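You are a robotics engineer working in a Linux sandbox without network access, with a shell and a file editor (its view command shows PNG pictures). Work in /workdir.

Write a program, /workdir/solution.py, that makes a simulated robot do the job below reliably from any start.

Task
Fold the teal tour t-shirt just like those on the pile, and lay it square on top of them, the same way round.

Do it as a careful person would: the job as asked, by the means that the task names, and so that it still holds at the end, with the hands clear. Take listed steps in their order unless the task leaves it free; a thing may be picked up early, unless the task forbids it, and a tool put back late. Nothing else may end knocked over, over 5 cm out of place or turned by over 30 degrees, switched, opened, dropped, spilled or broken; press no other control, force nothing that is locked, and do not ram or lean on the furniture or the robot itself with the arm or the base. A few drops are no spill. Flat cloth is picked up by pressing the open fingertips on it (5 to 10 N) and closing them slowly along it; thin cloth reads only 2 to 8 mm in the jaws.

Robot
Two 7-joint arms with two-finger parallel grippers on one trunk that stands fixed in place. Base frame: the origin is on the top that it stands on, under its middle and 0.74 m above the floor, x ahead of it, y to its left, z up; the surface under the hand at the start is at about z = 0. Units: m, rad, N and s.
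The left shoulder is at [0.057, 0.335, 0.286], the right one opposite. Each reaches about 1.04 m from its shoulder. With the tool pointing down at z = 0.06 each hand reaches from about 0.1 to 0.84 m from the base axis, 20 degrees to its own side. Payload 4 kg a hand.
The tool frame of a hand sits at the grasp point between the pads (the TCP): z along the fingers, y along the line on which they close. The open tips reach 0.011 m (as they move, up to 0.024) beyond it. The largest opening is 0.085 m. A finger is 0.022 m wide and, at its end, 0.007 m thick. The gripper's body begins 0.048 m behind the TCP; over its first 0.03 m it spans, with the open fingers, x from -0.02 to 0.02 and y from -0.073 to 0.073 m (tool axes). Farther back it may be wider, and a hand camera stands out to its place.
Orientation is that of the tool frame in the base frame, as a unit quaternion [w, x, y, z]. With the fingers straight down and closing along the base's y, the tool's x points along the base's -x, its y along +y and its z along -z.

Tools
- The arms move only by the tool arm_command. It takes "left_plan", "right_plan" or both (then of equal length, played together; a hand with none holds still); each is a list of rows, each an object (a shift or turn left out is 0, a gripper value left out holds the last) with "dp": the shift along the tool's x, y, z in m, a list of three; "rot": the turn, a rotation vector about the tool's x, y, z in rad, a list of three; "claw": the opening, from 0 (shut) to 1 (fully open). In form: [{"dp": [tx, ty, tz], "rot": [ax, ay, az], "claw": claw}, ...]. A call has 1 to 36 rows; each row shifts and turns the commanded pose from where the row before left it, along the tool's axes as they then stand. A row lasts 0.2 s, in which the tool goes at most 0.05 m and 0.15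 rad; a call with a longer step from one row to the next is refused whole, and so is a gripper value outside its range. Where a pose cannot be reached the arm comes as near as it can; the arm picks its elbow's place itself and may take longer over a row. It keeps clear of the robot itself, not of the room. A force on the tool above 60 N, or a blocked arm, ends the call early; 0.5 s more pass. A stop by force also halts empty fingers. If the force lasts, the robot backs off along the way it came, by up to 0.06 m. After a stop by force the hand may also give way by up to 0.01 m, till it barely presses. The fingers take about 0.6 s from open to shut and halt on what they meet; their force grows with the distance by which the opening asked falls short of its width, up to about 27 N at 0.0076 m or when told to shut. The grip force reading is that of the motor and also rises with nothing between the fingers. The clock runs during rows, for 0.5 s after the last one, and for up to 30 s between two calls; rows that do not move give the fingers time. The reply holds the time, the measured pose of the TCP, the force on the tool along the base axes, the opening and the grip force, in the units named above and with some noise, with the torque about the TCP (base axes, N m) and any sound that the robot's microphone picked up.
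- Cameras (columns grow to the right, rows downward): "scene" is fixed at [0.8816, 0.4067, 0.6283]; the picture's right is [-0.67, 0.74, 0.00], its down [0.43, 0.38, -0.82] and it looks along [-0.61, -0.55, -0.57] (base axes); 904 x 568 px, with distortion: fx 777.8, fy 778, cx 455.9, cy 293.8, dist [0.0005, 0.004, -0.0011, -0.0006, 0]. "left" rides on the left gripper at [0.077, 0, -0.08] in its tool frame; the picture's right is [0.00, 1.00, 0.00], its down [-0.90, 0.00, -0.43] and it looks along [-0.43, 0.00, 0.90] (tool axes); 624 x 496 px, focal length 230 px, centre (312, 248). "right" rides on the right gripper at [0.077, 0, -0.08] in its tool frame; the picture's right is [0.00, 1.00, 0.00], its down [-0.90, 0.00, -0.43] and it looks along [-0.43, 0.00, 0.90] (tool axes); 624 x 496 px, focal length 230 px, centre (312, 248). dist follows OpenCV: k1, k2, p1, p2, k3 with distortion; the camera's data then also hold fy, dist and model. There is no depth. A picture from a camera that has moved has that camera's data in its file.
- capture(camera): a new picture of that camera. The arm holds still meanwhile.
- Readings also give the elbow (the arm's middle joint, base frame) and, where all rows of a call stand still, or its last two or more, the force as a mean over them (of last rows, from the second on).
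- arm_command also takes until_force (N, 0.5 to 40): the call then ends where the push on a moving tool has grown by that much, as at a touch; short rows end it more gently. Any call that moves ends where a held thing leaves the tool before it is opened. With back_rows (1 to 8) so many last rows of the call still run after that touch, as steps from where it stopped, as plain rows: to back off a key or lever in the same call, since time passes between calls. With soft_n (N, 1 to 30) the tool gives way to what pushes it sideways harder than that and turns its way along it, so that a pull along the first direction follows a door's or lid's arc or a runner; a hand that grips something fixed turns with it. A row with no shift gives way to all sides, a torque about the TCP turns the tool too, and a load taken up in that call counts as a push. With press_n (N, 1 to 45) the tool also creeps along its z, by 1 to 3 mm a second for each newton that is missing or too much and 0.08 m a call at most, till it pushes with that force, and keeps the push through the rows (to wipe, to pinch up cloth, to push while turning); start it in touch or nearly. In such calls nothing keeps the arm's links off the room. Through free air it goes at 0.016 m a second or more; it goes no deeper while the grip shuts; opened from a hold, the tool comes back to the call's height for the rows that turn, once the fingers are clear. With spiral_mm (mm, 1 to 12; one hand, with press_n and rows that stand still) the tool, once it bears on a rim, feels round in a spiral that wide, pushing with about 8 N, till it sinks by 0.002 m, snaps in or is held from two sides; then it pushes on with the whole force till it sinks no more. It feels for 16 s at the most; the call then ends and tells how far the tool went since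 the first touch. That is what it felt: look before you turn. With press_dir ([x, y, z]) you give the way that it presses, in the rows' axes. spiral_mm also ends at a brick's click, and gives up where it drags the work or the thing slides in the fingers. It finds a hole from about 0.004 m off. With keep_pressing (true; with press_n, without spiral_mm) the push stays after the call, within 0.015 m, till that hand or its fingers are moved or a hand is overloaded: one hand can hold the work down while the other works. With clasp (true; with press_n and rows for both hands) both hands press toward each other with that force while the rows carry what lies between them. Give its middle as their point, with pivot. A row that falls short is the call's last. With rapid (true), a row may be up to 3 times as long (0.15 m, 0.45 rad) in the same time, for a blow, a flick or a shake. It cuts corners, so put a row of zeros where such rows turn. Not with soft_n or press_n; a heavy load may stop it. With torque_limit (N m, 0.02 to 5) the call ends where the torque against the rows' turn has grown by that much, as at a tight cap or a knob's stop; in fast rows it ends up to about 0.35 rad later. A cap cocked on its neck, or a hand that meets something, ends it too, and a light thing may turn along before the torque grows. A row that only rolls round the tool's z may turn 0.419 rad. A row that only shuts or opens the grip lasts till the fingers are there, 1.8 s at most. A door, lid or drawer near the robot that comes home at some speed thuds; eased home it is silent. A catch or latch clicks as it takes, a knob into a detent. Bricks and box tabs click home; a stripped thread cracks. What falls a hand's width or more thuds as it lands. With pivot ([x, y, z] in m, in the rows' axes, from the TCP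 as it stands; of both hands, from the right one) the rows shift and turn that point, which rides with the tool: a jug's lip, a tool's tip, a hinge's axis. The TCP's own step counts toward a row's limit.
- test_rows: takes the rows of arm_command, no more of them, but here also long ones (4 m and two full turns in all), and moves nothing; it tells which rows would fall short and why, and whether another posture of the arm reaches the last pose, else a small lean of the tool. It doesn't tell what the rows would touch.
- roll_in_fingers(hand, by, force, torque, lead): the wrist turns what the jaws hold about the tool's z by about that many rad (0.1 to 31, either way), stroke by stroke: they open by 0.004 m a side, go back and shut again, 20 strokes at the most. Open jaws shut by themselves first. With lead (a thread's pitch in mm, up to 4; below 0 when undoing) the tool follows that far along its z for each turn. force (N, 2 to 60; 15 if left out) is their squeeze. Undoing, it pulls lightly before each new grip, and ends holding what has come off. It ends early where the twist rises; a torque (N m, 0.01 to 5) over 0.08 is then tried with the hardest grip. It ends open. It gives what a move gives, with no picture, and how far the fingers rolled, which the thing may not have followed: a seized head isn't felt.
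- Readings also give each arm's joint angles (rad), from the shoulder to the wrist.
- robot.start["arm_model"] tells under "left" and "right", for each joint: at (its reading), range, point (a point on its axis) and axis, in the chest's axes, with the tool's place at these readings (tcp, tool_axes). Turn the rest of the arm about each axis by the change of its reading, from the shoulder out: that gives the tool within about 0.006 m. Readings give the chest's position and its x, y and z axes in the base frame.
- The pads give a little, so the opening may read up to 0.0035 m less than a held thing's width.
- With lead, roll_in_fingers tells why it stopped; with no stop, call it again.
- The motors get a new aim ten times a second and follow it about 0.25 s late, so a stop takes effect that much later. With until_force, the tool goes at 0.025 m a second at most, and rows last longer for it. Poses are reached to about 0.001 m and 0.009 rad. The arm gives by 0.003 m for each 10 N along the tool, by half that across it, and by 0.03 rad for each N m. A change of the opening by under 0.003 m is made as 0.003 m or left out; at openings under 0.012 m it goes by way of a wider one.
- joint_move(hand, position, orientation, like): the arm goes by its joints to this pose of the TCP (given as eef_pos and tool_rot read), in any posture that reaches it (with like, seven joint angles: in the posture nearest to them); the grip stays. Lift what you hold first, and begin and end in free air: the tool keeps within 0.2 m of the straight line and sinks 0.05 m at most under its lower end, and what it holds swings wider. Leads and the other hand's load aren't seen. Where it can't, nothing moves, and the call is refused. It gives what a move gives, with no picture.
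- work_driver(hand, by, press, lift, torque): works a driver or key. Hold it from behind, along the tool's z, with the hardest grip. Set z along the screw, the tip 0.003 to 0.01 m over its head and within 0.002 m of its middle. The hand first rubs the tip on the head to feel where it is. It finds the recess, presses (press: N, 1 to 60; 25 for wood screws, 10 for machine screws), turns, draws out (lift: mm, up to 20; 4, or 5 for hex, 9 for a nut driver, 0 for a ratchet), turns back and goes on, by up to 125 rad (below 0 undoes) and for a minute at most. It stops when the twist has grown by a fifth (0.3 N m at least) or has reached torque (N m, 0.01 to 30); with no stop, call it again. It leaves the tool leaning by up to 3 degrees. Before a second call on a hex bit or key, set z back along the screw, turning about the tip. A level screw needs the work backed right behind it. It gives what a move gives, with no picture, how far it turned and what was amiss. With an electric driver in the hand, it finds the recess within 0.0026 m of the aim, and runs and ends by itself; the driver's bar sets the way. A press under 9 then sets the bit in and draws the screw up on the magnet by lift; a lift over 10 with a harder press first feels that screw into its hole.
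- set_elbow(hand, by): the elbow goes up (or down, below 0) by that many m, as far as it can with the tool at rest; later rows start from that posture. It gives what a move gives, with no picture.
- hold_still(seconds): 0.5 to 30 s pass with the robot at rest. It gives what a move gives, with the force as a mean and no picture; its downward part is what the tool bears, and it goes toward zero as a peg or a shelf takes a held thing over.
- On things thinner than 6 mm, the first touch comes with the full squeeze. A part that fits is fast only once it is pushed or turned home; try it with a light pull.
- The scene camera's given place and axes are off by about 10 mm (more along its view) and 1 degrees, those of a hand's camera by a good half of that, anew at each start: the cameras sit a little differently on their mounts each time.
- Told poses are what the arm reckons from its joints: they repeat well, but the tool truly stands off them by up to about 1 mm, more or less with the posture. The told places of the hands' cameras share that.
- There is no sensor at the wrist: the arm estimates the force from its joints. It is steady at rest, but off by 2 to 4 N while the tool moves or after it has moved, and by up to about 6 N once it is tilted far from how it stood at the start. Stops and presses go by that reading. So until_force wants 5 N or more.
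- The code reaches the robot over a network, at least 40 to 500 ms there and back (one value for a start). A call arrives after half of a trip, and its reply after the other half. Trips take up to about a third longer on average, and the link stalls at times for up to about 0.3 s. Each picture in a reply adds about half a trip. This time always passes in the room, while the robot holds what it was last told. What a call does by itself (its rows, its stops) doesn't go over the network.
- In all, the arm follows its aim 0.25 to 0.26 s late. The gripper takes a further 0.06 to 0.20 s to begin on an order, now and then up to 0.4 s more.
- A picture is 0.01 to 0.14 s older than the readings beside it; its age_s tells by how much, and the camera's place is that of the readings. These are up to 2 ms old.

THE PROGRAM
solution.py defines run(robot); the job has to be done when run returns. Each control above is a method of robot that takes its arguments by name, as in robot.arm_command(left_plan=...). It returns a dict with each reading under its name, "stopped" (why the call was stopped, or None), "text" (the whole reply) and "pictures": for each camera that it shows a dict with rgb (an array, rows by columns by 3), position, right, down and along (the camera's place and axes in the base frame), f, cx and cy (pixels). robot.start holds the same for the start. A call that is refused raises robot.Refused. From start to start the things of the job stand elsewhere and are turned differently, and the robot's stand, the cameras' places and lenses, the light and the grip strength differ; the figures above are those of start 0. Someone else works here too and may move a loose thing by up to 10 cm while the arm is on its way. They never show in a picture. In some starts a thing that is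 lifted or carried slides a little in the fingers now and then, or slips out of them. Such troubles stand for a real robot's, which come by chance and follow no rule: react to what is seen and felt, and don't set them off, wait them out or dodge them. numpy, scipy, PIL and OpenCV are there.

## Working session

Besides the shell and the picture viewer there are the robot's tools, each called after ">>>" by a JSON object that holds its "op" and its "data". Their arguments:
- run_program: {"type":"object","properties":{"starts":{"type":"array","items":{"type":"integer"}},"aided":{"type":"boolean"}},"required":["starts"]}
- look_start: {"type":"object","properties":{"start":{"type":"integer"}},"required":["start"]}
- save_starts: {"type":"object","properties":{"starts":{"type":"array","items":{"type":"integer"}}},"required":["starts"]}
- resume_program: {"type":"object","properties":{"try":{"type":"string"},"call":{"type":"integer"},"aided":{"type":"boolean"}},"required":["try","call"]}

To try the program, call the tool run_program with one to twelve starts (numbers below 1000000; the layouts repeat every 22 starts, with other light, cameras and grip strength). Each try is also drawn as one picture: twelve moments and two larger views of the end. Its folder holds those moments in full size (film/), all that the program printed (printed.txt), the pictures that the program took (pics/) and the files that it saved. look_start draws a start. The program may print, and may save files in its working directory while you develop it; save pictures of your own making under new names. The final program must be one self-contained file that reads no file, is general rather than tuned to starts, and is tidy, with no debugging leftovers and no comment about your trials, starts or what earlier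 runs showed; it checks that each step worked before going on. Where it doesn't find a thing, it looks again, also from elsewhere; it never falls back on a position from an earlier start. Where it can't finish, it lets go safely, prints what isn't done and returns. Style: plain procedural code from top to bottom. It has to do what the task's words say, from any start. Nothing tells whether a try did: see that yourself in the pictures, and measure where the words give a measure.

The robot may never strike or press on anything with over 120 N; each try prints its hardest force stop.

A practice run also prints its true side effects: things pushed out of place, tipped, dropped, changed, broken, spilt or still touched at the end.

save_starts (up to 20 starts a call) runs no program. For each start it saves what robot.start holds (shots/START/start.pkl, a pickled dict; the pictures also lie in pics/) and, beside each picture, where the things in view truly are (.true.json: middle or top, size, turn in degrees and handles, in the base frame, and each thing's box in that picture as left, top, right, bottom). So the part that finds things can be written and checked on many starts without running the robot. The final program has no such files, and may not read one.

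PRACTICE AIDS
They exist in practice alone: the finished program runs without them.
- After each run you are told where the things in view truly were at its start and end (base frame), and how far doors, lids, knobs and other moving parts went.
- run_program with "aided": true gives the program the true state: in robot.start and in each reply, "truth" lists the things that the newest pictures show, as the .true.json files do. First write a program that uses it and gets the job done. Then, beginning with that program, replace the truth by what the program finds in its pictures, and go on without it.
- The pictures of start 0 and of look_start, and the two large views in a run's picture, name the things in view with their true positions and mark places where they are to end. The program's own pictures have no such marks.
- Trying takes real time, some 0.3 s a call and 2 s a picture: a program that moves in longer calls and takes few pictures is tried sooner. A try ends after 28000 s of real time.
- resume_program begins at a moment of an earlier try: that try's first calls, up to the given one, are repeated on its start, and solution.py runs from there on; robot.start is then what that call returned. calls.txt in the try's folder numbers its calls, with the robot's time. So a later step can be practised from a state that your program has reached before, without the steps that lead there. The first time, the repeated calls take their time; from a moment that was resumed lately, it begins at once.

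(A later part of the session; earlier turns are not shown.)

```bash
cd /workdir && cat src/d_plan.py src/e_steps.py
```

```text
# ---------------------------------------------------------------- where there is room

def on_table(p):
    normals, offsets = S["table"]
    return (offsets - p @ normals.T).min(-1)


def off_pile(p):
    u, v = within(S["pile"], p)
    q = np.stack([abs(u) - S["width"] / 2, abs(v - S["length"] / 2) - S["length"] / 2], -1)
    return norm(np.maximum(q, 0)) + np.minimum(q.max(-1), 0)


def off_robot(p):
    posts = np.min([norm(p - c) for c in (MAST, *BASE.values())], 0) - 0.05
    return np.minimum(posts, p[..., 0] + 0.02)


def room(p):
    return np.minimum(np.minimum(on_table(p), off_pile(p)), off_robot(p))


def reach(hand, p, near=0.17, far=0.71):
    """Margin by which a hand can work at p."""
    base, r = BASE[hand], norm(p - BASE[hand])
    wrist = base + unit(p - base) * np.maximum(r, 0.27)[..., None]
    return np.min([r - near, far - r, p[..., 0] - 0.02, norm(p - MAST) - 0.14, off_segment(base, wrist, MAST) - 0.12,
                   off_segment(base, p, BASE[OTHER[hand]]) - 0.17], 0)


def apart(left, right):
    """Margin by which the two arms stay clear of each other."""
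    a, b = BASE["left"], BASE["right"]
    crossed = ((dot(perp(left - a), right - a) * dot(perp(left - a), b - a) < 0)
               & (dot(perp(right - b), left - b) * dot(perp(right - b), a - b) < 0))
    return np.minimum(off_segment(a, left, right), off_segment(b, right, left)) - 0.15 - crossed


def both(left, right, near=0.17, far=0.71):
    return np.min([reach("left", left, near, far), reach("right", right, near, far), apart(left, right)], 0)


def best_site(margins_of):
    """The frame whose margins (a list of arrays, in metres) are best, and about the least of them."""
    def score(x):
        margins = np.array(margins_of((x[:, :2], heading(x[:, 2]))))
        return -0.012 * np.log(np.exp(np.minimum(-margins / 0.012, 200)).sum(0))

    def lattice(*axes):
        return np.stack(np.meshgrid(*axes), -1).reshape(-1, 3)

    x = lattice(np.arange(0.0, 0.85, 0.035), np.arange(-0.65, 0.65, 0.035), np.radians(np.arange(0, 360, 10)))
    x = x[on_table(x[:, :2]) > -0.1]
    steps = np.linspace(-1, 1, 7)
    x = (x[score(x).argsort()[-5:], None] + lattice(0.025 * steps, 0.025 * steps, 0.12 * steps)).reshape(-1, 3)
    s = score(x)
    return (x[s.argmax(), :2], heading(x[s.argmax(), 2])), s.max()


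def hang_site(hand):
    """Where the low end of a shirt hung from this hand is laid, and the way the hand then goes."""
    def margins(f):
        ends = [place(f, u, v) for u, v in ((0, 0), (0.08, 0.08), (-0.08, 0.08), (0, 0.16))]
        pairs = [{hand: place(f, 0, 0.44), OTHER[hand]: p} for p in ends]
        return ([room(p) - 0.05 for p in ends] + [reach(OTHER[hand], p) for p in ends]
                + [apart(p["left"], p["right"]) - 0.05 for p in pairs]
                + [reach(hand, f[0], 0.33, 0.82), reach(hand, place(f, 0, 0.2), 0.26, 0.9),
                   reach(hand, place(f, 0, 0.44), 0.22, 0.9), on_table(place(f, 0, 0.3)) - 0.06,
                   on_table(place(f, 0, 0.44)) - 0.02, off_robot(place(f, 0, 0.33)) - 0.1])
    return best_site(margins)


def spread_site(hand, sleeve):
    """Where a shirt comes to lie face up, if this hand holds the sleeve on the side sleeve of u and the other
    one the opposite hem corner. The frame starts between the hands and points to where the cloth lies."""
    def margins(f):
        def at(x, y):       # x from the held sleeve towards the held hem corner
            return place(f, sleeve * (x - 0.365), y)

        def pair(y):
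            return (at(0, y), at(0.73, y))[::SIDE[hand]]

        shoulders = (at(0.05, 0.14), at(0.34, 0.37))
        holds = [np.minimum(both(*shoulders[::way]), S["halve"][way * sleeve][1] + 0.015) for way in (1, -1)]
        return ([room(at(*p)) - 0.02 for p in ((0.03, 0.15), (0.08, 0.28), (0.2, 0.37), (0.35, 0.39))]
                + [np.maximum(*holds), both(*pair(0), far=0.97), both(*pair(0.15), far=0.95), both(*pair(0.38), far=0.95) + 0.03,
                   on_table(at(0.02, 0)), on_table(at(0.3, 0)) - 0.03, on_table(at(0.55, 0)), on_table(at(0.73, 0)) + 0.07,
                   on_table(at(0.54, 0.38)) + 0.06, off_robot(at(0.54, 0.38)) + 0.06, off_robot(at(0.45, 0.25)),
                   off_robot(at(0.55, 0.08)), off_pile(at(0.03, 0.03)) + 0.02, off_pile(at(0.3, 0.15)) + 0.04,
                   0.07 + 0.3 * np.minimum(off_pile(at(0.54, 0.36)), 0.1), 0.12 + 0.15 * np.minimum(off_pile(at(0.6, 0.1)), 0.1)])
    return best_site(margins)


def halve_site(side):
    """Where the shirt is folded in half, if the left hand holds the shoulder at u = side * HOLD_U."""
    half, length = S["width"] / 2, S["length"]

    def margins(f):
        def pair(v):
            return place(f, side * HOLD_U, v), place(f, -side * HOLD_U, v)

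        foot, neck = place(f, half, length - 0.02), place(f, half, 0.09)
        flaps = [place(f, u, v) for u in (0.23, -0.23) for v in (0.08, 0.22, length)]
        return ([both(foot, neck), room(foot) - 0.04, room(neck) - 0.04, both(*pair(HOLD_V - 0.03), 0.2, 0.9) + 0.01,
                 both(*pair(HOLD_V), far=0.9), both(*pair(length + 0.04), 0.18, 0.95)]
                + [off_pile(p) - 0.025 for p in pair(HOLD_V)]
                + [room(place(f, u, v)) for u in (half, 0, -half) for v in (0.02, 0.18, length)]
                + [np.min([on_table(p) + 0.08, off_pile(p) + 0.06, off_robot(p) + 0.01], 0) for p in flaps])
    return best_site(margins)


# ---------------------------------------------------------------- looking about

def view_from(hand, p, z):
    """Look down on p with this hand's camera."""
    out = p - BASE[hand]
    travel({hand: goal(hand, np.r_[BASE[hand] + np.clip(norm(out) - 0.1, 0.27, 0.8) * unit(out), z], 0, lean=0.3)})
    return capture(hand)


def over_pile():
    hand = max(HANDS, key=lambda h: SIDE[h] * place(S["pile"], 0, SUN_V)[1] - 0.2 * SIDE[h])
    travel({OTHER[hand]: parked(OTHER[hand])})
    return view_from(hand, place(S["pile"], 0, SUN_V), 0.45)


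def measure_pile(views=()):
    """Look at the pile from straight above; with further views, find its height too."""
    for _ in range(3):
        above, before = over_pile(), S["pile"]
        found = find_pile(above, before)
        if found and views:
            S["pile"] = found[0]
            S["top"] = pile_height(above, views)
            found = find_pile(above, before)
        if found:
            S["pile"] = found[0]
            if views:
                S["width"], S["length"] = found[1:]
            if norm(found[0][0] - before[0]) < 0.04:
                break
    if not found:
        raise Mishap("the pile can't be made out")
    if "planned" not in S or norm(S["planned"] - S["pile"][0]) > 0.015:
        S.update(planned=S["pile"][0], hang={h: hang_site(h) for h in HANDS}, halve={side: halve_site(side) for side in SIDES})
        S["spread"] = {(h, side): spread_site(h, side) for h in HANDS for side in SIDES}


def survey():
    """Calibrate the cameras; find the table and the pile."""
    views = []
    for x, y, z, yaw, lean in ((0.45, 0.22, 0.38, 1.5, 0.1), (0.5, 0.17, 0.3, -0.9, 0.2), (0.38, 0.45, 0.5, -0.5, 0.45),
                               (0.42, 0.2, 0.52, 0, 0.2), (0.3, 0.24, 0.6, 0, 0.45)):
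        places = {h: np.array([x, SIDE[h] * y - 0.05, z]) for h in HANDS}
        travel({h: goal(h, p, -SIDE[h] * yaw - azimuth(h, p), lean=lean) for h, p in places.items()})
        views += [capture(h) for h in HANDS]
    S["mounts"] = calibrate(views)
    S["table"] = find_table(views[-4:])
    S["inside"] = on_table(GRID)
    found = next(filter(None, (find_pile(view) for view in views[::-1])), None)
    if not found:
        raise Mishap("the pile is not in sight")
    S["pile"], S["width"], S["length"] = found
    measure_pile(views)
    shirt = find_shirt(views[-2:], 0.01)
    S["shirt"] = shirt["points"].mean(0) if shirt else place(S["hang"]["right"][0], 0, 0.2)


def look(z=0.006):
    """Look at the shirt with both cameras, from over the place where it was last seen or laid."""
    middle = np.clip(S["shirt"], [0.38, -0.35], [0.6, 0.2])
    places = {h: np.r_[middle + [-0.08, SIDE[h] * 0.2], 0.5] for h in HANDS}
    travel({h: goal(h, p, -azimuth(h, p), lean=0.25) for h, p in places.items()})
    views = [capture(h) for h in HANDS]
    wood = materials(from_above(views[1], S["top"]), S["inside"] > 0.03)[1]
    if (wood & (off_pile(GRID) < -0.015)).sum() * RES ** 2 > 0.002:
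        measure_pile()
    shirt = find_shirt(views, z)
    if shirt:
        S["shirt"] = shirt["points"].mean(0)
    return shirt


# ---------------------------------------------------------------- spreading the shirt

def ease_at(hand, p):
    """0 where this hand can pinch well, less where it is hard."""
    return (3 * np.minimum(reach(hand, p, 0.16, 0.9), 0) + 0.2 * np.minimum(reach(hand, p), 0)
            + 3 * np.minimum(off_pile(p) - 0.03, 0) + 3 * np.minimum(on_table(p) - 0.01, 0))


def take(hand, shirt, corner):
    """Pinch the shirt just inside a corner of its outline."""
    inward = unit(shirt["points"][norm(shirt["points"] - corner) < 0.06].mean(0) - corner)
    pinch({hand: grip_pose(hand, np.r_[corner + 0.02 * inward, 0], perp(inward))}, 0.045)


def pick_up():
    """Pinch the shirt, however it lies, where it sticks out most. Gives the hand that holds it."""
    shirt = look(0.01)
    if not shirt:
        S["shirt"] = place(S["pile"], 0, SUN_V)
        shirt = look(0.01)
    if shirt:
        outline = shirt["outline"]
        tried = sum(0.1 * (norm(outline - p) < 0.04) for p in S["tried"])
        scores = {h: norm(outline - S["shirt"]) + ease_at(h, outline) - tried + 4 * S["spread"][h, 1][1] for h in HANDS}
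        hand = max(HANDS, key=lambda h: scores[h].max())
        corner = outline[scores[hand].argmax()]
        if off_pile(corner) > 0.03:
            S["tried"].append(corner)
            travel({OTHER[hand]: parked(OTHER[hand])})
            take(hand, shirt, corner)
            return hand
    spot = place(S["pile"], 0.04 * (-1) ** len(S["tried"]), 0.07 + 0.08 * (len(S["tried"]) % 3))
    hand = min(HANDS, key=lambda h: norm(spot - BASE[h]))
    S["tried"].append(spot)
    travel({OTHER[hand]: parked(OTHER[hand])})
    pinch({hand: grip_pose(hand, np.r_[spot, S["top"] + 0.006], S["pile"][1])}, 0.045)
    return hand


def hang(hand, low):
    """Let the shirt hang from this hand, lay its lowest end on the table and take that with the other hand."""
    other, site = OTHER[hand], S["hang"][hand][0]
    if norm(tip(other) - parked(other)[0]) > 0.05:
        rise = [0, 0, max(0.005, 0.2 - tip(other)[2])]
        move([{other: shifted(other, [0, 0, 0.002], JAW)}, {}, {other: shifted(other, rise)}, {other: parked(other)}])
    start, twist = np.r_[tip(hand)[:2], max(0.4, tip(hand)[2])], twist_of(hand)
    way = np.r_[place(site, 0, -0.06), 0.82] - start
    move([{hand: goal(hand, start + way * [s, s, min(1, 1.8 * s)], twist * (1 - s))} for s in np.r_[0, eased(13)]], 0.1)
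    move([{hand: goal(hand, np.r_[place(site, 0, v), z], 0)} for v, z in ((0, 0.76), (0.1, 0.66), (0.42, low))], 0.055)
    S["shirt"] = place(site, 0, 0.2)
    shirt = holding(hand) and find_shirt([view_from(other, place(site, 0, 0.04), 0.36)], 0.005)
    if not shirt:
        raise Mishap("the shirt does not hang from the hand")
    outline = shirt["outline"]
    far = norm(outline - tip(hand)[:2]) * (within(site, outline)[1] < 0.36)
    take(other, shirt, outline[(far + 0.3 * ease_at(other, outline)).argmax()])


def lay_between(hand, sleeve):
    """Stretch the shirt between the two held corners and lay it down. Gives the site."""
    site = S["spread"][hand, sleeve][0]
    end = np.r_[site[0], 0, np.pi / 2 + wrap(angle(-sleeve * SIDE[hand] * site[1])), min(max(line()[4], 0.56), 0.66)]
    move([{h: goal(h, np.r_[tip(h)[:2], 0.42], twist_of(h)) for h in HANDS}], 0.07)
    glide(end + np.r_[0.25 * site[1], 0.55, 0, 0])
    move([{h: shifted(h, np.r_[SIDE[h] * (0.735 - end[4]) / 2 * heading(end[3]), 0]) for h in HANDS}], 0.02, until_force=6)
    end[4] = line()[4] - 0.008 * bool(S["reply"]["stopped"])
    lay(end, site[1], [(0.4, 0.45), (0.19, 0.33), (0, S["top"] + 0.016)])
    let_go(HANDS, -0.03 * site[1])
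    S["shirt"] = place(site, 0, 0.15)
    return site


def shoulders(collar):
    """For each side, where to pinch the shoulder and the way in from its edge."""
    frame, run, found = (collar[:2], heading(collar[2])), (HOLD_U - COLLAR_U) / np.cos(SHOULDER_SLOPE), {}
    for side, slope in ((1, collar[3]), (-1, collar[4])):
        inward = frame[1] * np.cos(slope) - side * perp(frame[1]) * np.sin(slope)
        edge = place(frame, side * (COLLAR_U * collar[5] + run * np.cos(slope)), run * np.sin(slope))
        found[side] = edge + 0.016 * inward, inward
    return found


def sleeves_out(shirt, frame):
    """Whether no sleeve is folded back over or under its shoulder, as far as can be seen."""
    spots = place(frame, np.array([[-0.27], [0.27]]), 0.16)
    return all(norm(shirt["points"] - p).min() < 0.015 or room(p) < 0.03 for p in spots)


def corner_at(shirt, scores):
    """The sharp corner of the shirt's outline that scores best, and its score."""
    outline, disc = shirt["outline"], np.hypot(*np.mgrid[-26:27, -26:27]) <= 26
    covered = field(cv2.filter2D((shirt["mask"] | shirt["hidden"]).astype(np.float32), -1, disc / disc.sum()))(outline)
    scores = scores - 6 * np.maximum(covered - 0.29, 0) + 3 * np.minimum(room(outline) - 0.02, 0)
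    return outline[(covered + (norm(outline - outline[scores.argmax()]) > 0.03)).argmin()], scores.max()


def spread():
    """Lay the shirt face up so that both shoulders lie open. Gives each hand's shoulder, and the
    side of u that the left hand gets."""
    hand = next((h for h in HANDS[::-1] if holding(h)), None)
    if not hand:
        open_hands()
        hand = pick_up()
    hang(hand, 0.34)
    hang(OTHER[hand], 0.44)
    sleeve = 1
    for attempt in range(4):
        site = lay_between(hand, sleeve)
        shirt = look()
        if not shirt:
            break
        outline, (misfit, collar) = shirt["outline"], find_collar(shirt)
        face = 1 if max(ink.sum() for ink in shirt["inks"]) > 15 else -1
        if misfit < 0.0032 and min(collar[3:5]) > 0.25:
            frame, spots = (collar[:2], heading(collar[2])), shoulders(collar)
            tips = {side * face: corner_at(shirt, -norm(outline - place(frame, side * 0.35, 0.15))) for side in SIDES}
            margins = {s: S["halve"][s][1] + 9 * min(both(spots[s][0], spots[-s][0], 0.14, 0.8) + 0.015, 0) for s in SIDES}
            side, best = max(margins, key=margins.get), max(margin for _, margin in S["halve"].values())
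            if (face > 0 and margins[side] >= min(best, 0.02) - 0.012 * (attempt + 1) and sleeves_out(shirt, frame)
                    and min(room(spot) for spot, _ in spots.values()) > 0.02):
                return {h: spots[side * SIDE[h]] for h in HANDS}, side
        else:
            along, out = within(site, outline)
            corner, score = corner_at(shirt, out + 0.5 * sleeve * along - (out < 0.08))
            tips = {face * (-sleeve if sleeve * within(site, corner)[0] > -0.05 else sleeve): (corner, score)}
        hand, sleeve = max(((h, side) for h in HANDS for side in tips),
                           key=lambda k: ease_at(k[0], tips[k[1]][0]) + tips[k[1]][1] + 3 * min(S["spread"][k][1], 0.03))
        if attempt < 3:
            travel({OTHER[hand]: parked(OTHER[hand])})
            take(hand, shirt, tips[sleeve][0])
            hang(hand, 0.44)
    raise Mishap("the collar does not come to lie open")


# ---------------------------------------------------------------- folding

def lift_line(spots, end, toward, z, opening, least):
    """Pinch at each hand's (place, closing direction) and peel the cloth off the table."""
    later = wrap(end[3] - angle(spots["left"][0] - spots["right"][0]))
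    ends = {h: end[:2] + SIDE[h] * end[4] / 2 * heading(end[3]) for h in HANDS}
    pinch({h: grip_pose(h, np.r_[spot, 0], closing, later - azimuth(h, ends[h]) + azimuth(h, spot), spots[OTHER[h]][0])
           for h, (spot, closing) in spots.items()}, opening, least)
    glide(np.r_[line()[:2] + toward, z, line()[3], end[4]])


def halve(spots, side):
    """Lay the shirt down by its shoulders with the hem folded under. Gives its frame and length."""
    site, wanted = S["halve"][side][0], S["length"] - 0.006
    end = np.r_[place(site, 0, HOLD_V), 0, np.pi / 2 + wrap(angle(side * site[1])), 2 * HOLD_U - 0.01]
    lift_line(spots, end, 0.2 * unit(spots["left"][1] + spots["right"][1]), 0.68, 0.04, 0.0018)
    lay(end, site[1], halve_track(wanted + S["longer"]), SKEW * perp(site[1]))
    let_go(HANDS, -0.02 * site[1])
    S["shirt"] = place(site, 0, SUN_V)
    measure_pile()
    frame, length = halved_frame(look(0.012))
    if abs(length - wanted) < 0.06:
        S["longer"] += 0.6 * (wanted - length)
    if abs(length - wanted) > HALVE_TOLERANCE:
        raise Mishap("the fold across is not in its place")
    return frame, length


def halve_track(length, run_up=0.05):
    hanging, fold = SHIRT_LENGTH - HOLD_V, length - HOLD_V
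    hem = 2 * fold + LOOP - hanging
    return [(hem - run_up, hanging + 0.01), (hem + 0.2, hanging - 0.1), (fold + 0.04, hanging - fold + hem - 0.02),
            (0.01, 0.024), (0, 0.012)]


def halved_frame(shirt):
    """Frame and length of the halved shirt: square to the fold, from the middle of the collar."""
    frame = shirt and print_frame(shirt)
    if not frame:
        raise Mishap("the print does not lie on top")
    misfit, collar = find_collar(shirt, frame)
    across, (u, v) = np.linspace(-0.14, 0.14, 15), within(frame, shirt["points"])
    slant, length = np.polyfit(across, [v[abs(u - at) < 0.01].max(initial=0) for at in across], 1)
    if misfit > COLLAR_TOLERANCE or abs(slant) > 0.13:
        raise Mishap("the collar does not lie open, or the fold across is not straight")
    down = heading(angle(frame[1]) - np.arctan(slant))
    return (collar[:2], down), (place(frame, 0, length) - collar[:2]) @ down


def stack(frame, length):
    """Lift the halved shirt along one side's fold line and lay it on the pile with both sides folded under.
    Where the left arm falls short, it is laid nearer; gives the way that it still has to go."""
    half, pile = S["width"] / 2, S["pile"]
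    held = {"left": length - 0.018, "right": max(0.06, 2 * length + LOOP - SHIRT_LENGTH + 0.025)}
    middle = (held["left"] + held["right"] + S["length"] - length) / 2 - 0.004
    far = place(pile, -half, S["length"] - 0.03) - BASE["left"]
    short = unit(far) * (norm(far) - ARM_REACH - 0.015) * (norm(far) > ARM_REACH + 0.04)
    end = np.r_[place(pile, half - 0.013, middle) - short, S["top"], np.pi / 2 + wrap(angle(pile[1]) - np.pi / 2),
                held["left"] - held["right"]]
    lift_line({h: (place(frame, half, held[h]), perp(frame[1])) for h in HANDS}, end, -0.25 * perp(frame[1]), 0.58, 0.04, 0.004)
    lay(end, -perp(pile[1]), stack_track(), -SKEW * pile[1])
    let_go(HANDS, 0.02 * perp(pile[1]))
    S["shirt"] = place(pile, 0, SUN_V)
    return short


def drag(middle, way):
    """Pull the folded shirt, whose middle is there, along the pile by its leading edge."""
    u, v = within((0, S["pile"][1]), unit(way))
    spot = middle + unit(way) * min((S["width"] / 2 - 0.02) / abs(u), (S["length"] / 2 - 0.025) / abs(v))
    hand = min(HANDS, key=lambda h: norm(spot - BASE[h]))
    travel({OTHER[hand]: parked(OTHER[hand])})
    pinch({hand: grip_pose(hand, np.r_[spot, S["top"] + 0.005], way)}, 0.04, 0.003)
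    start, twist = tip(hand) + [0, 0, 0.015], twist_of(hand) + azimuth(hand, tip(hand))
    steps = [start + np.r_[way * share, 0] for share in np.linspace(0, 1, 6)]
    move([{hand: goal(hand, p, twist - azimuth(hand, p))} for p in steps], 0.015)
    let_go([hand])


def stack_track(lead=0.1):
    hanging, fold = S["width"] / 2 + 0.216, S["width"] + 0.01
    first = 2 * fold + 0.012 - hanging
    return [(first - lead - 0.01, hanging + lead + 0.01), (fold + 0.015, hanging - fold - 0.015 + first), (0.01, 0.032), (0, 0.02)]


def check():
    """See that the shirt lies square on the pile."""
    image = from_above(over_pile(), S["top"] + 0.015)
    mask = materials(image, S["inside"] > 0.03)[0] & (S["inside"] > -0.1) & (off_pile(GRID) < 0.15)
    frames = [f for f in find_prints(ink_in(image, mask)) if norm(place(f, 0, SUN_V) - S["shirt"]) < 0.022]
    if not frames or abs(wrap(angle(frames[0][1]) - angle(S["pile"][1]))) > 0.12:
        raise Mishap("the shirt does not lie square on the pile")
    if off_pile(contour(ndi.binary_opening(mask, iterations=2))).max() > 0.025 or look():
        raise Mishap("cloth sticks out beside the pile")


def withdraw():
    """Put down what is still held, and take the hands away."""
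    for hand in HANDS:
        if holding(hand):
            move([{OTHER[hand]: shifted(OTHER[hand], [0, 0, 0.05], JAW)}, {}, {OTHER[hand]: parked(OTHER[hand])}])
            site = S["hang"][hand][0]
            move([{hand: goal(hand, np.r_[p, z], twist_of(hand))} for p, z in
                  ((tip(hand)[:2], 0.6), (place(site, 0, 0.15), 0.6), (place(site, 0, 0.25), 0.1))], 0.06)
    open_hands()
    travel({h: parked(h) for h in HANDS})


def run(robot):
    S.clear()
    S.update(robot=robot, reply=robot.start, top=0.05, longer=0.0, tried=[])
    problem = None
    for _ in range(ATTEMPTS):
        try:
            if "shirt" not in S:
                survey()
            short = stack(*halve(*spread()))
            if short.any():
                drag(place(S["pile"], 0, S["length"] / 2) - short, short)
            check()
            problem = None
        except (Mishap, robot.Refused) as mishap:
            problem = mishap
        if not problem or S["reply"]["time"] - robot.start["time"] > TIME_LIMIT:
            break
    try:
        withdraw()
    except (Mishap, robot.Refused) as mishap:
        print("The hands could not be taken clear:", mishap)
    print(f"The shirt is not folded neatly on the pile: {problem}" if problem else "The shirt lies folded on the pile.")
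```

```bash
cd /workdir && cat dev/build.sh dev/tail.py dev/x16.py; ls dev runs | head -150
```

```text
#!/bin/sh
# usage: build.sh [extra tail files]  -> solution.py
cd /workdir; cat src/a_base.py src/b_move.py src/c_see.py src/d_plan.py src/e_steps.py "$@" > ${OUT:-solution.py}


# ======== development logging ========
import time, pickle, traceback
D = {'k': 0, 't0': time.time(), 'T': None, 'P': None}
def log(*a):
    with open('log.txt', 'a') as f: print(*a, file=f)
def r3(v): return np.round(np.array(v, float), 3).tolist()
def truth(r):
    for x in r.get('truth') or []:
        if 'teal' in x['name']: D['T'] = x
        elif 'folded' in x['name'] and x['centre'][2] > 0.04:
            if D['P'] is None or D['P']['centre'] != x['centre']: log('   PILE', x['centre'], x['yaw'])
            D['P'] = x
class Spy:
    def __init__(s, robot): s.robot, s.start, s.Refused = robot, robot.start, robot.Refused; truth(robot.start); s.n = 0
    def note(s, r, tag):
        import sys
        f, names = sys._getframe(2), []
        while f and len(names) < 3:
            if f.f_code.co_name not in ('move', 'wrapped', 'sweep'): names.append(f.f_code.co_name)
            f = f.f_back
        truth(r); S['reply'] = r; s.n += 1
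        log(s.n, '<'.join(names[:2]), tag, 'w%.0f' % (time.time() - D['t0']), 't', r.get('time'), (r.get('stopped') or '')[:110], *['| %s %s F%s g%.4f' % (h[0], r3(tip(h)), np.round(r[h + '_contact_force']).astype(int).tolist(), gap(h)) for h in HANDS])
        log('     Q', *[np.round(r[h + '_joint angles'], 2).tolist() for h in HANDS])
        if 'short' in r['text'] or 'clear of' in r['text']: log('   TEXT', r['text'][:300].replace('\n', ' '))
        return r
    def arm_command(s, **k):
        if time.time() - D['t0'] > WALL: raise TimeoutError('wall')
        want = {}
        for h in HANDS:
            p, R = np.array(S['reply'][h + '_eef_pos']), pose(h)[1]
            for row in k.get(h + '_plan', []): p, R = p + R @ row['dp'], R @ turn(row['rot'])
            want[h] = p
        r = s.note(s.robot.arm_command(**k), '/%d' % len(k.get('left_plan') or k['right_plan']))
        e = [norm(want[h] - r[h + '_eef_pos']) for h in HANDS]
        if max(e) > 0.009 and not r['stopped']: log('   ERR', r3(e))
        return r
    def joint_move(s, **k):
        try: return s.note(s.robot.joint_move(**k), k['hand'][0])
        except s.Refused as e: log('   REFUSED', k['hand'], r3(k['position']), str(e)[:200]); raise
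    def capture(s, **k):
        r = s.robot.capture(**k); truth(r); s.n += 1; return r
def save(name, image, marks=(), outline=None, data=None):
    v = np.uint8(np.clip(image, 0, 255)); px = lambda P: tuple(map(int, (np.array(P[:2]) - CORNER)[::-1] / RES + 0.5))
    if outline is not None:
        for P in outline: cv2.circle(v, px(P), 0, (255, 255, 255), -1)
    if D['T']:
        for P in D['T']['own_corners'] + [D['T']['neck']]: cv2.circle(v, px(P), 2, (255, 0, 0), -1)
    for P in marks: cv2.circle(v, px(P), 3, (255, 255, 255), 1)
    D['k'] += 1; D['last'] = ('top%02d_%s.png' % (D['k'], name), v); cv2.imwrite(D['last'][0], v[60:500, 30:620][::-1, ::-1, ::-1])
    pickle.dump(dict(data=data, T=D['T'], P=D['P'], S={k: v for k, v in S.items() if k not in ('robot', 'reply', 'inside')}), open('look%02d_%s.pkl' % (D['k'], name), 'wb'))
    log('  SAVE', D['k'], name, D['T'] and {k: D['T'][k] for k in ('own_corners', 'neck', 'top_z', 'corners')})
def mark(points, colour=(255, 255, 0)):
    if 'last' in D:
        for P in points: cv2.circle(D['last'][1], tuple(map(int, (np.array(P[:2]) - CORNER)[::-1] / RES + 0.5)), 3, colour, 1)
        cv2.imwrite(D['last'][0], D['last'][1][60:500, 30:620][::-1, ::-1, ::-1])
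def hook(name, after=None, before=None):
    old = globals()[name]
    def wrapped(*a, **k):
        if before: before(*a, **k)
        try: r = old(*a, **k)
        except Mishap as e:
            if not hasattr(e, 'told'): e.told = 1; log('  MISHAP', name, e)
            raise
        if after: after(r, *a, **k)
        return r
    globals()[name] = wrapped
def stage(name): return lambda *a, **k: (D.update(stage=name), log('==', name))
for n in ('pick_up', 'hang', 'lay_between', 'halve', 'stack', 'check', 'survey'): hook(n, before=stage(n))
hook('spread')
hook('find_shirt', lambda r, views, z: save(D['stage'], from_above(views[-1], z), outline=r and r['outline'][::2], data=views))
hook('find_collar', lambda r, s, *a: log('  COLLAR %.4f' % r[0], r[1] is not None and r3(r[1])))
hook('pinch', before=lambda poses, *a: mark([p[0] for p in poses.values()]))
hook('lay_between', lambda r, h, u: log('  LINE', h, u, r3(r), 'held', D.get('held')))
hook('lay_between', before=lambda *a: D.update(held=D['T'] and ['%s %.2f' % (['h0', 'h1', 'u0', 'u1'][d.argmin()], d.min()) for d in [norm(np.array(D['T']['own_corners']) - tip(h)) for h in HANDS]]))
hook('spread', lambda r: log('  SPREAD side', r[1]))
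def told_pile(r, *a):
    log('  PILEFIT', r3(place(S['pile'], 0, S['length'] / 2)), '%.1f' % (np.degrees(angle(S['pile'][1])) + 90), r3([S['width'], S['length'], S['top']]), 'margins', [round(float(v[1]), 3) for k in ('hang', 'spread', 'halve') for v in S[k].values()])
hook('measure_pile', told_pile)
def in_frame(F):
    T = D['T']
    if not T: return ''
    C = np.array(sorted((r3(within(F, np.array(p[:2]))) for p in T['corners']), key=lambda p: (p[1] > 0.2, p[0])))
    return 'corners %s hem %s sleeves %s neck %s top %.3f open %.2f' % (C.tolist(), *[sorted(r3(within(F, np.array(p[:2]))) for p in Q) for Q in (T['own_corners'][:2], T['own_corners'][2:], [T['neck']])], T['top_z'], T['lies_open'])
hook('halved_frame', lambda r, s: log('  HALVED L %.3f' % r[1], 'top', r3([within(r[0], s['points'])[1][abs(within(r[0], s['points'])[0] - a) < 0.005].min(initial=1) for a in (-.2, -.137, -.077, 0, .077, .137, .2)]), in_frame(r[0])))
def result(name):
    view = over_pile(); image = from_above(view, S['top'] + 0.015); extra = [view] + ([view_from('right', S['shirt'] + d, 0.3) for d in SIDEVIEW])
    save(name, image, outline=folded_outline(S['pile'], S['width'], S['length']), data=extra)
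    mask = materials(image, S['inside'] > 0.03)[0] & (S['inside'] > -0.1) & (off_pile(GRID) < 0.15)
    for f in find_prints(ink_in(image, mask)): log('  RESULT sun', r3(within(S['pile'], place(f, 0, SUN_V))), 'turn %.1f' % np.degrees(wrap(angle(f[1]) - angle(S['pile'][1]))))
    log('  RESULT', name, 'out %.3f' % off_pile(contour(ndi.binary_opening(mask, iterations=2))).max(), in_frame(S['pile']))
def after_stack(r, *a):
    log('  SHORT', r3(within((0, S['pile'][1]), r))); result('stacked')
    D['stacks'] = D.get('stacks', 0) + 1
    if D['stacks'] >= STACKS: globals()['TIME_LIMIT'] = 0
hook('stack', after_stack)
hook('drag', lambda r, *a: result('tidy'), stage('drag'))
real_run = run
def run(robot):
    D['t0'] = time.time()
    try: variant(robot); real_run(Spy(robot))
    except Exception: log(traceback.format_exc()); print(traceback.format_exc()[-400:])
WALL, STACKS, SIDEVIEW = 3300, 1, []
def variant(robot): pass
TIME_LIMIT, HALVE_TOLERANCE, WALL = 330, 0.04, 3000
import sys
plain_lay = lay
def lay(end, outward, track, drift=np.zeros(2)):
    who = D['stage']
    if who == 'halve' and not D.get('tried_halve'):
        D['tried_halve'] = 1
        F = (end[:2] - HOLD_V * outward, outward); L = S['length'] - 0.006; t0 = halve_track(L)
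        for name, t, d in (('run0', halve_track(L, 0.0), 0 * drift), ('run12', halve_track(L, 0.12), drift), ('straight', t0[:1] + t0[2:], drift)):
            plain_lay(end, outward, t, d); log('  VARIANT halve', name, in_frame(F))
            glide(end + np.r_[0.2 * outward, 0.68, 0, 0])
        plain_lay(end, outward, track, drift); log('  VARIANT halve final', in_frame(F))
    elif who == 'stack':
        F = S['pile']
        for name, t, d in (('nodrift', track, 0 * drift), ('lead5', stack_track(0.05), drift)):
            plain_lay(end, outward, t, d); log('  VARIANT stack', name, in_frame(F))
            glide(end + np.r_[0.15 * outward, 0.52, 0, 0])
        mid = (0.1, 0.032 + (track[1][1] - 0.032) * 0.09 / (track[1][0] - 0.01))
        plain_lay(end, outward, track[:2] + [mid], drift); log('  VARIANT stack mid', in_frame(F))
        views = [capture(h) for h in HANDS]; save('mid', from_above(views[0], S['top'] + 0.015), data=views)
        sweep([end + np.r_[s * outward + z * drift, z, 0, 0] for s, z in ((0.07, mid[1] * 0.75), (0.04, mid[1] * 0.5), (0.01, 0.032), (0, 0.02))], 0.06); log('  VARIANT stack final', in_frame(F))
    else:
        plain_lay(end, outward, track, drift)
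def check():
    if D.get('stage') == 'drag': return
    m = place(S['pile'], 0, S['length'] / 2); way = 0.03 * unit(place(S['pile'], -0.137, S['length']) - m)
    drag(m, way); drag(m + way, -0.03 * unit(S['pile'][1] + 0.01 * perp(S['pile'][1])))
dev:
build.sh
cal.pkl
cal.py
col.py
col_t.py
colr.py
e1.py
e2.py
e3.py
e4.py
e5.py
e6.py
e7.py
fit.py
fit2.py
half_t.py
kin.py
lay.py
lay_t.py
lib0.py
lib1.py
lib2.py
lib3.py
m1.py
m2.py
m3.py
m4.py
mock5.py
mock6.py
mock7.py
mockrun.py
ortho.py
plan_t.py
see_t.py
see_u.py
sheet.py
tab.py
tab2.py
tail.py
tops.py
v1.py
vis3.py
world.pkl
x15.py
x16.py
zoom.py

runs:
002_start1
004_start3
005_start0
005_start11
005_start14
005_start15
005_start19
005_start2
005_start20
005_start21
005_start3
005_start4
005_start5
005_start6
007_start109
007_start131
007_start153
007_start175
007_start197
007_start21
007_start219
007_start241
007_start263
007_start43
007_start65
007_start87
008_start21
009_start43
010_start22
010_start23
010_start24
010_start25
010_start26
010_start27
010_start28
010_start29
010_start30
010_start31
010_start32
011_start33
011_start34
011_start35
011_start36
011_start37
011_start38
011_start39
011_start40
011_start41
011_start42
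011_start43
012_start21
012_start43
012_start65
012_start87
013_start109
013_start131
013_start153
013_start175
013_start197
013_start21
013_start219
013_start241
013_start263
013_start43
013_start65
013_start87
014_start109
014_start131
014_start153
014_start175
014_start197
014_start21
014_start219
014_start241
014_start263
014_start43
014_start65
014_start87
015_start44
015_start45
015_start46
015_start47
015_start50
015_start51
015_start53
015_start54
015_start56
015_start57
015_start60
015_start63
016_start285
016_start66
016_start67
016_start69
016_start70
016_start72
016_start73
016_start74
016_start76
016_start78
016_start82
```

```bash
cd /workdir && cat dev/plan_t.py dev/mock6.py dev/mock7.py; cat dev/tops.py dev/zoom.py
```

```text
import pickle,time,sys
exec(open('src/a_base.py').read()+open('src/d_plan.py').read())
W=pickle.load(open('dev/world.pkl','rb')); r=0.005
px=lambda P:np.int32(np.stack([(0.72-np.array(P)[...,1])/r,(1.0-np.array(P)[...,0])/r],-1))
def world(w):
    a=np.radians(w['pile']['yaw']-90); d=heading(a); S.update(table=(w['N'],w['d']),pile=(np.array(w['pile']['centre'][:2])-0.175*d,d),width=0.274,length=0.351)
def base(i):
    gx,gy=np.meshgrid(1.0-np.arange(240)*r,0.72-np.arange(310)*r,indexing='ij'); P=np.stack([gx,gy],-1); im=np.zeros((240,310,3),np.uint8); im[on_table(P)>0]=(90,150,190); im[off_pile(P)<0]=(90,80,30); im[off_robot(P)<0]=255
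    cv2.putText(im,'%d'%i,(3,16),0,0.6,(0,255,255),1); return im
if __name__=='__main__':
  T=[];T2=[]
  for i,w in W.items():
    world(w); t=time.time(); im=base(i); im2=base(i); out=[]
    S['halve']={}
    for s,col in((1,(0,160,0)),(-1,(255,0,255))):
        f,m=S['halve'][s]=halve_site(s); cv2.polylines(im,[px([place(f,u,v) for u,v in((0,0.02),(0.077,0),(0.23,0.08),(0.23,0.35),(-0.23,0.35),(-0.23,0.08),(-0.077,0))])],True,col,1); out.append('half %+d %.3f %d'%(s,m,np.degrees(angle(f[1]))))
    for h,cols in(('left',((0,0,255),(0,255,255))),('right',((255,0,0),(255,255,0)))):
        f,m=hang_site(h); cv2.arrowedLine(im,tuple(map(int,px(f[0]))),tuple(map(int,px(place(f,0,0.44)))),cols[0],1,tipLength=0.05); out.append('hang %s %.3f'%(h[0],m))
        for u,col in zip((1,-1),cols):
            f,m=spread_site(h,u); Q=[place(f,u*(x-0.365),y) for x,y in((0,0),(0.03,0.15),(0.08,0.28),(0.14,0.31),(0.2,0.37),(0.35,0.39),(0.54,0.39),(0.54,0.25),(0.48,0.22),(0.73,0))]
            if m>-0.05: cv2.polylines(im2,[px(Q)],True,col,1)
            out.append('%s%+d %.3f'%(h[0],u,m))
    print(i,*out,'t %.1f'%(time.time()-t),sep=' | '); T.append(im); T2.append(im2)
  for t,n in((T,'s'),(T2,'s2')):
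    t+=[im*0]*3; cv2.imwrite('pics/%s.png'%n,np.vstack([np.hstack(t[i:i+5]) for i in range(0,25,5)]))
import sys,os,pickle; sys.path[:0]=['/workdir/dev']
import kin
exec(''.join(open('/workdir/src/%s.py'%n).read() for n in('a_base','b_move','c_see','d_plan','e_steps')))
W=pickle.load(open('/workdir/dev/world.pkl','rb')); st={}
HALF=[(0,0.021),(0.04,0.017),(0.062,0.009),(0.077,0),(0.206,0.066),(0.361,0.189),(0.268,0.305),(0.23,0.286),(0.233,0.665)]; FULL=HALF+[(-u,v) for u,v in HALF[::-1]]
def poly(P):
    m=np.zeros(GRID.shape[:2],np.uint8); cv2.fillPoly(m,[np.int32(((np.array(P)-CORNER)/RES)[:,::-1].round())],1); return m>0
def find_shirt(views,z):
    k=st['state']; ink=np.zeros(GRID.shape[:2])
    if k=='gone': return None
    if k=='heap': c=np.array(w['heap']['centre'][:2]); m=(norm(GRID-c)<0.1)|poly([w['heap']['neck'][:2],c+[0,0.06],w['heap']['own_corners'][0][:2],c-[0,0.06]])
    if k=='hang': f=S['hang'][st['hand']][0]; v=st['v']; m=poly([place(f,0.04,v),place(f,0.08,v+0.25),place(f,-0.08,v+0.25)]+([place(f,-0.08,v)] if st['n']%2==0 else []))
    if k=='diag':
        m=poly([place(st['F'],*p) for p in FULL])&((GRID-st['end'])@st['out']>-0.02)
        if st['face']>0: ink[norm(GRID-place(st['F'],0,SUN_V))<0.03]=1
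    if k=='half': m=poly([place(st['F'],*p) for p in FULL])&(within(st['F'],GRID)[1]<0.351)
    hid=off_pile(GRID)<0.015; m&=~hid&(S['inside']>-0.01)
    return dict(mask=m,points=GRID[m],outline=contour(m),hidden=hid,inks=[ink])
def capture(h): return h,None
calibrate=lambda v:None; find_table=lambda v:(w['N'],w['d']); pile_height=lambda a,v:0.055; from_above=lambda *a:None; materials=lambda *a:(None,GRID[...,0]>9); print_frame=lambda s:st['F']
def find_pile(v,near=None):
    d=heading(np.radians(w['pile']['yaw']-90)); return (np.array(w['pile']['centre'][:2])-0.175*d,d),0.274,0.351
def check(): over_pile()
oh,ol,ov=hang,lay_between,lay
def hang(h,low): st.update(state='hang',hand=h,n=st['n']+1,v=0.1 if st['n']==0 else 0.0); return oh(h,low)
def lay_between(h,u):
    f=ol(h,u); n=f[1]; x=u*perp(n); o=f[0]-0.365*x; st['lays']=st.get('lays',0)+1; print('   lay',h,u)
    a,b=o+0.058*x+0.135*n,o+0.36*x+0.385*n; l=unit(b-a); d=perp(l)*np.sign(perp(l)@-n); st.update(state='diag',F=((a+b)/2-0.066*d,d),end=f[0],out=n,face=CHIR if st['lays']==1 else 1); return f
def lay(end,out,track,*a):
    ov(end,out,track,*a); st.update(state='half',F=(end[:2]-HOLD_V*out,out))
    want={h:end[:2]+SIDE[h]*end[4]/2*heading(end[3]) for h in HANDS}
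    short=max(norm(goal(h,np.r_[want[h]+s*out,end[2]+z],0)[0][:2]-want[h]-s*out) for h in HANDS for s,z in track)
    if short>0.01: print('   clipped by %.3f'%short,sys._getframe(1).f_code.co_name)
def halved_frame(s): return st['F'],0.35
def halve(spots,side,old=halve): print('   halve side',side,'t %.0f'%m.t); return old(spots,side)
class M(kin.Mock):
    def arm_command(s,**k):
        s.flag=False; r=super().arm_command(**k)
        if s.flag:
            f=sys._getframe(2); names=[]
            while f and f.f_code.co_name!='run': names.append(f.f_code.co_name); f=f.f_back
            print('        in','<'.join(names[:4]),[np.round(r[h+'_eef_pos'],2).tolist() for h in HANDS],[r[h+'_joint angles'] for h in HANDS] if V else '')
        return r
SLEEVE=os.environ.get('SLEEVE'); CHIR=int(os.environ.get('CHIR',1)); V=os.environ.get('V'); ATTEMPTS=1
for i in (list(map(int,sys.argv[1:])) or range(22)):
    w=W[i]; m=M(i); m.start['time']=0; st.clear(); st.update(state='heap',n=0); print('=====',i); run(m); print('   t %.0f'%m.t)
# runs the dev tail + an experiment file on the kinematic mock, to catch errors:  mock7.py x16 layout
import sys,os
x,lay_no=sys.argv[1],int(sys.argv[2]); src=open('/workdir/dev/mock6.py').read(); exec(src[:src.index('for i in (list(map')])
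os.makedirs('/tmp/m',exist_ok=True); os.chdir('/tmp/m'); open('log.txt','w').close()
img=np.ones(GRID.shape[:2]+(3,),np.float32)*100; from_above=lambda *a:img; materials=lambda *a:(off_pile(GRID)<0,GRID[...,0]>9); find_prints=lambda ink:[S['pile']]
exec(open('/workdir/dev/tail.py').read()); exec(open('/workdir/dev/%s.py'%x).read())
w=W[lay_no]; m=M(lay_no); m.start['time']=0; st.update(state='heap',n=0); D['T']=dict(w['heap'],lies_open=0.1); run(m)
print(''.join(l for l in open('log.txt') if not l.startswith('     Q') and not l[0].isdigit() and 'SAVE' not in l)[-3500:])
import sys,glob,cv2,numpy as np,os,re
# usage: tops.py 'runs/014_*' regex scale cols rows [crop y0,y1,x0,x1]
ds=sorted(glob.glob(sys.argv[1]),key=lambda d:int(d.split('start')[-1])); rx=sys.argv[2]; k=float(sys.argv[3]); cols=int(sys.argv[4]); rows=int(sys.argv[5]); c=list(map(int,sys.argv[6].split(','))) if len(sys.argv)>6 else [0,9999,0,9999]
t=[]
for d in ds:
    for f in sorted(glob.glob(d+'/top*.png')):
        if not re.search(rx,os.path.basename(f)): continue
        im=cv2.resize(cv2.imread(f)[c[0]:c[1],c[2]:c[3]],None,fx=k,fy=k,interpolation=cv2.INTER_AREA if k<1 else cv2.INTER_CUBIC); cv2.putText(im,d.split('start')[-1]+' '+os.path.basename(f)[3:-4],(3,14),0,0.5,(0,255,255),1); t.append(im)
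for g in range(0,len(t),cols*rows):
    q=t[g:g+cols*rows]; q+=[q[0]*0]*(-len(q)%cols)
    cv2.imwrite('pics/t%d.png'%(g//(cols*rows)),np.vstack([np.hstack(q[i:i+cols]) for i in range(0,len(q),cols)]))
print(len(t))
# usage: zoom.py glob name-regex  : aligned high-res views of halved / stacked shirts -> pics/z0.png
import sys,glob,pickle,re,os
exec(''.join(open('/workdir/src/%s.py'%n).read() for n in('a_base','b_move','c_see','d_plan','e_steps')))
cols=int(sys.argv[3]) if len(sys.argv)>3 else 4; res=float(sys.argv[4]) if len(sys.argv)>4 else 0.0015
tiles=[]
for d in sorted(glob.glob(sys.argv[1]),key=lambda d:int(d.split('start')[-1])):
    for f in sorted(glob.glob(d+'/look*.pkl')):
        if not re.search(sys.argv[2],os.path.basename(f)): continue
        L=pickle.load(open(f,'rb')); S.clear(); S.update(L['S']); S['inside']=on_table(GRID); views=[v for v in L['data'] if v]
        on=('stack' in f or 'tidy' in f or 'check' in f) and 'look' in f
        if on: F,z,w=S['pile'],S['top']+0.015,0.38; views=views[:1]
        else:
            sh=find_shirt(views,0.012); F=sh and print_frame(sh); z,w=0.012,0.38
            if not F: continue
            views=[min(views,key=lambda v:norm(np.array(v[1]['position'][:2])-place(F,0,0.2)))]
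        v,u=np.meshgrid(np.arange(-0.07,0.45,res),np.arange(-w,w,res),indexing='ij')
        im=from_above(views[0],z,place(F,u[...,None],v[...,None])); im=np.uint8(np.clip(im*1.35,0,255))[...,::-1].copy()
        px=lambda a,b:(int((a+w)/res),int((b+0.07)/res))
        for P in folded_outline(F,S['width'],S['length']): cv2.circle(im,px(*within(F,P)),1,(255,255,255),-1)
        if L['T']:
            for i,P in enumerate(L['T']['own_corners']+[L['T']['neck']]): cv2.circle(im,px(*within(F,np.array(P[:2]))),3,[(0,0,255),(0,0,255),(255,0,255),(255,0,255),(0,255,255)][i],-1)
        cv2.putText(im,d.split('start')[-1]+' '+os.path.basename(f)[4:-4]+(' z%.3f'%L['T']['top_z'] if L['T'] else ''),(3,14),0,0.5,(0,0,0),2); tiles.append(im)
W=max(t.shape[1] for t in tiles); tiles=[np.pad(t,((0,0),(0,W-t.shape[1]),(0,0))) for t in tiles]; tiles+=[tiles[0]*0]*(-len(tiles)%cols)
cv2.imwrite('/workdir/pics/z0.png',np.vstack([np.hstack(tiles[i:i+cols]) for i in range(0,len(tiles),cols)])); print(len(tiles))
```

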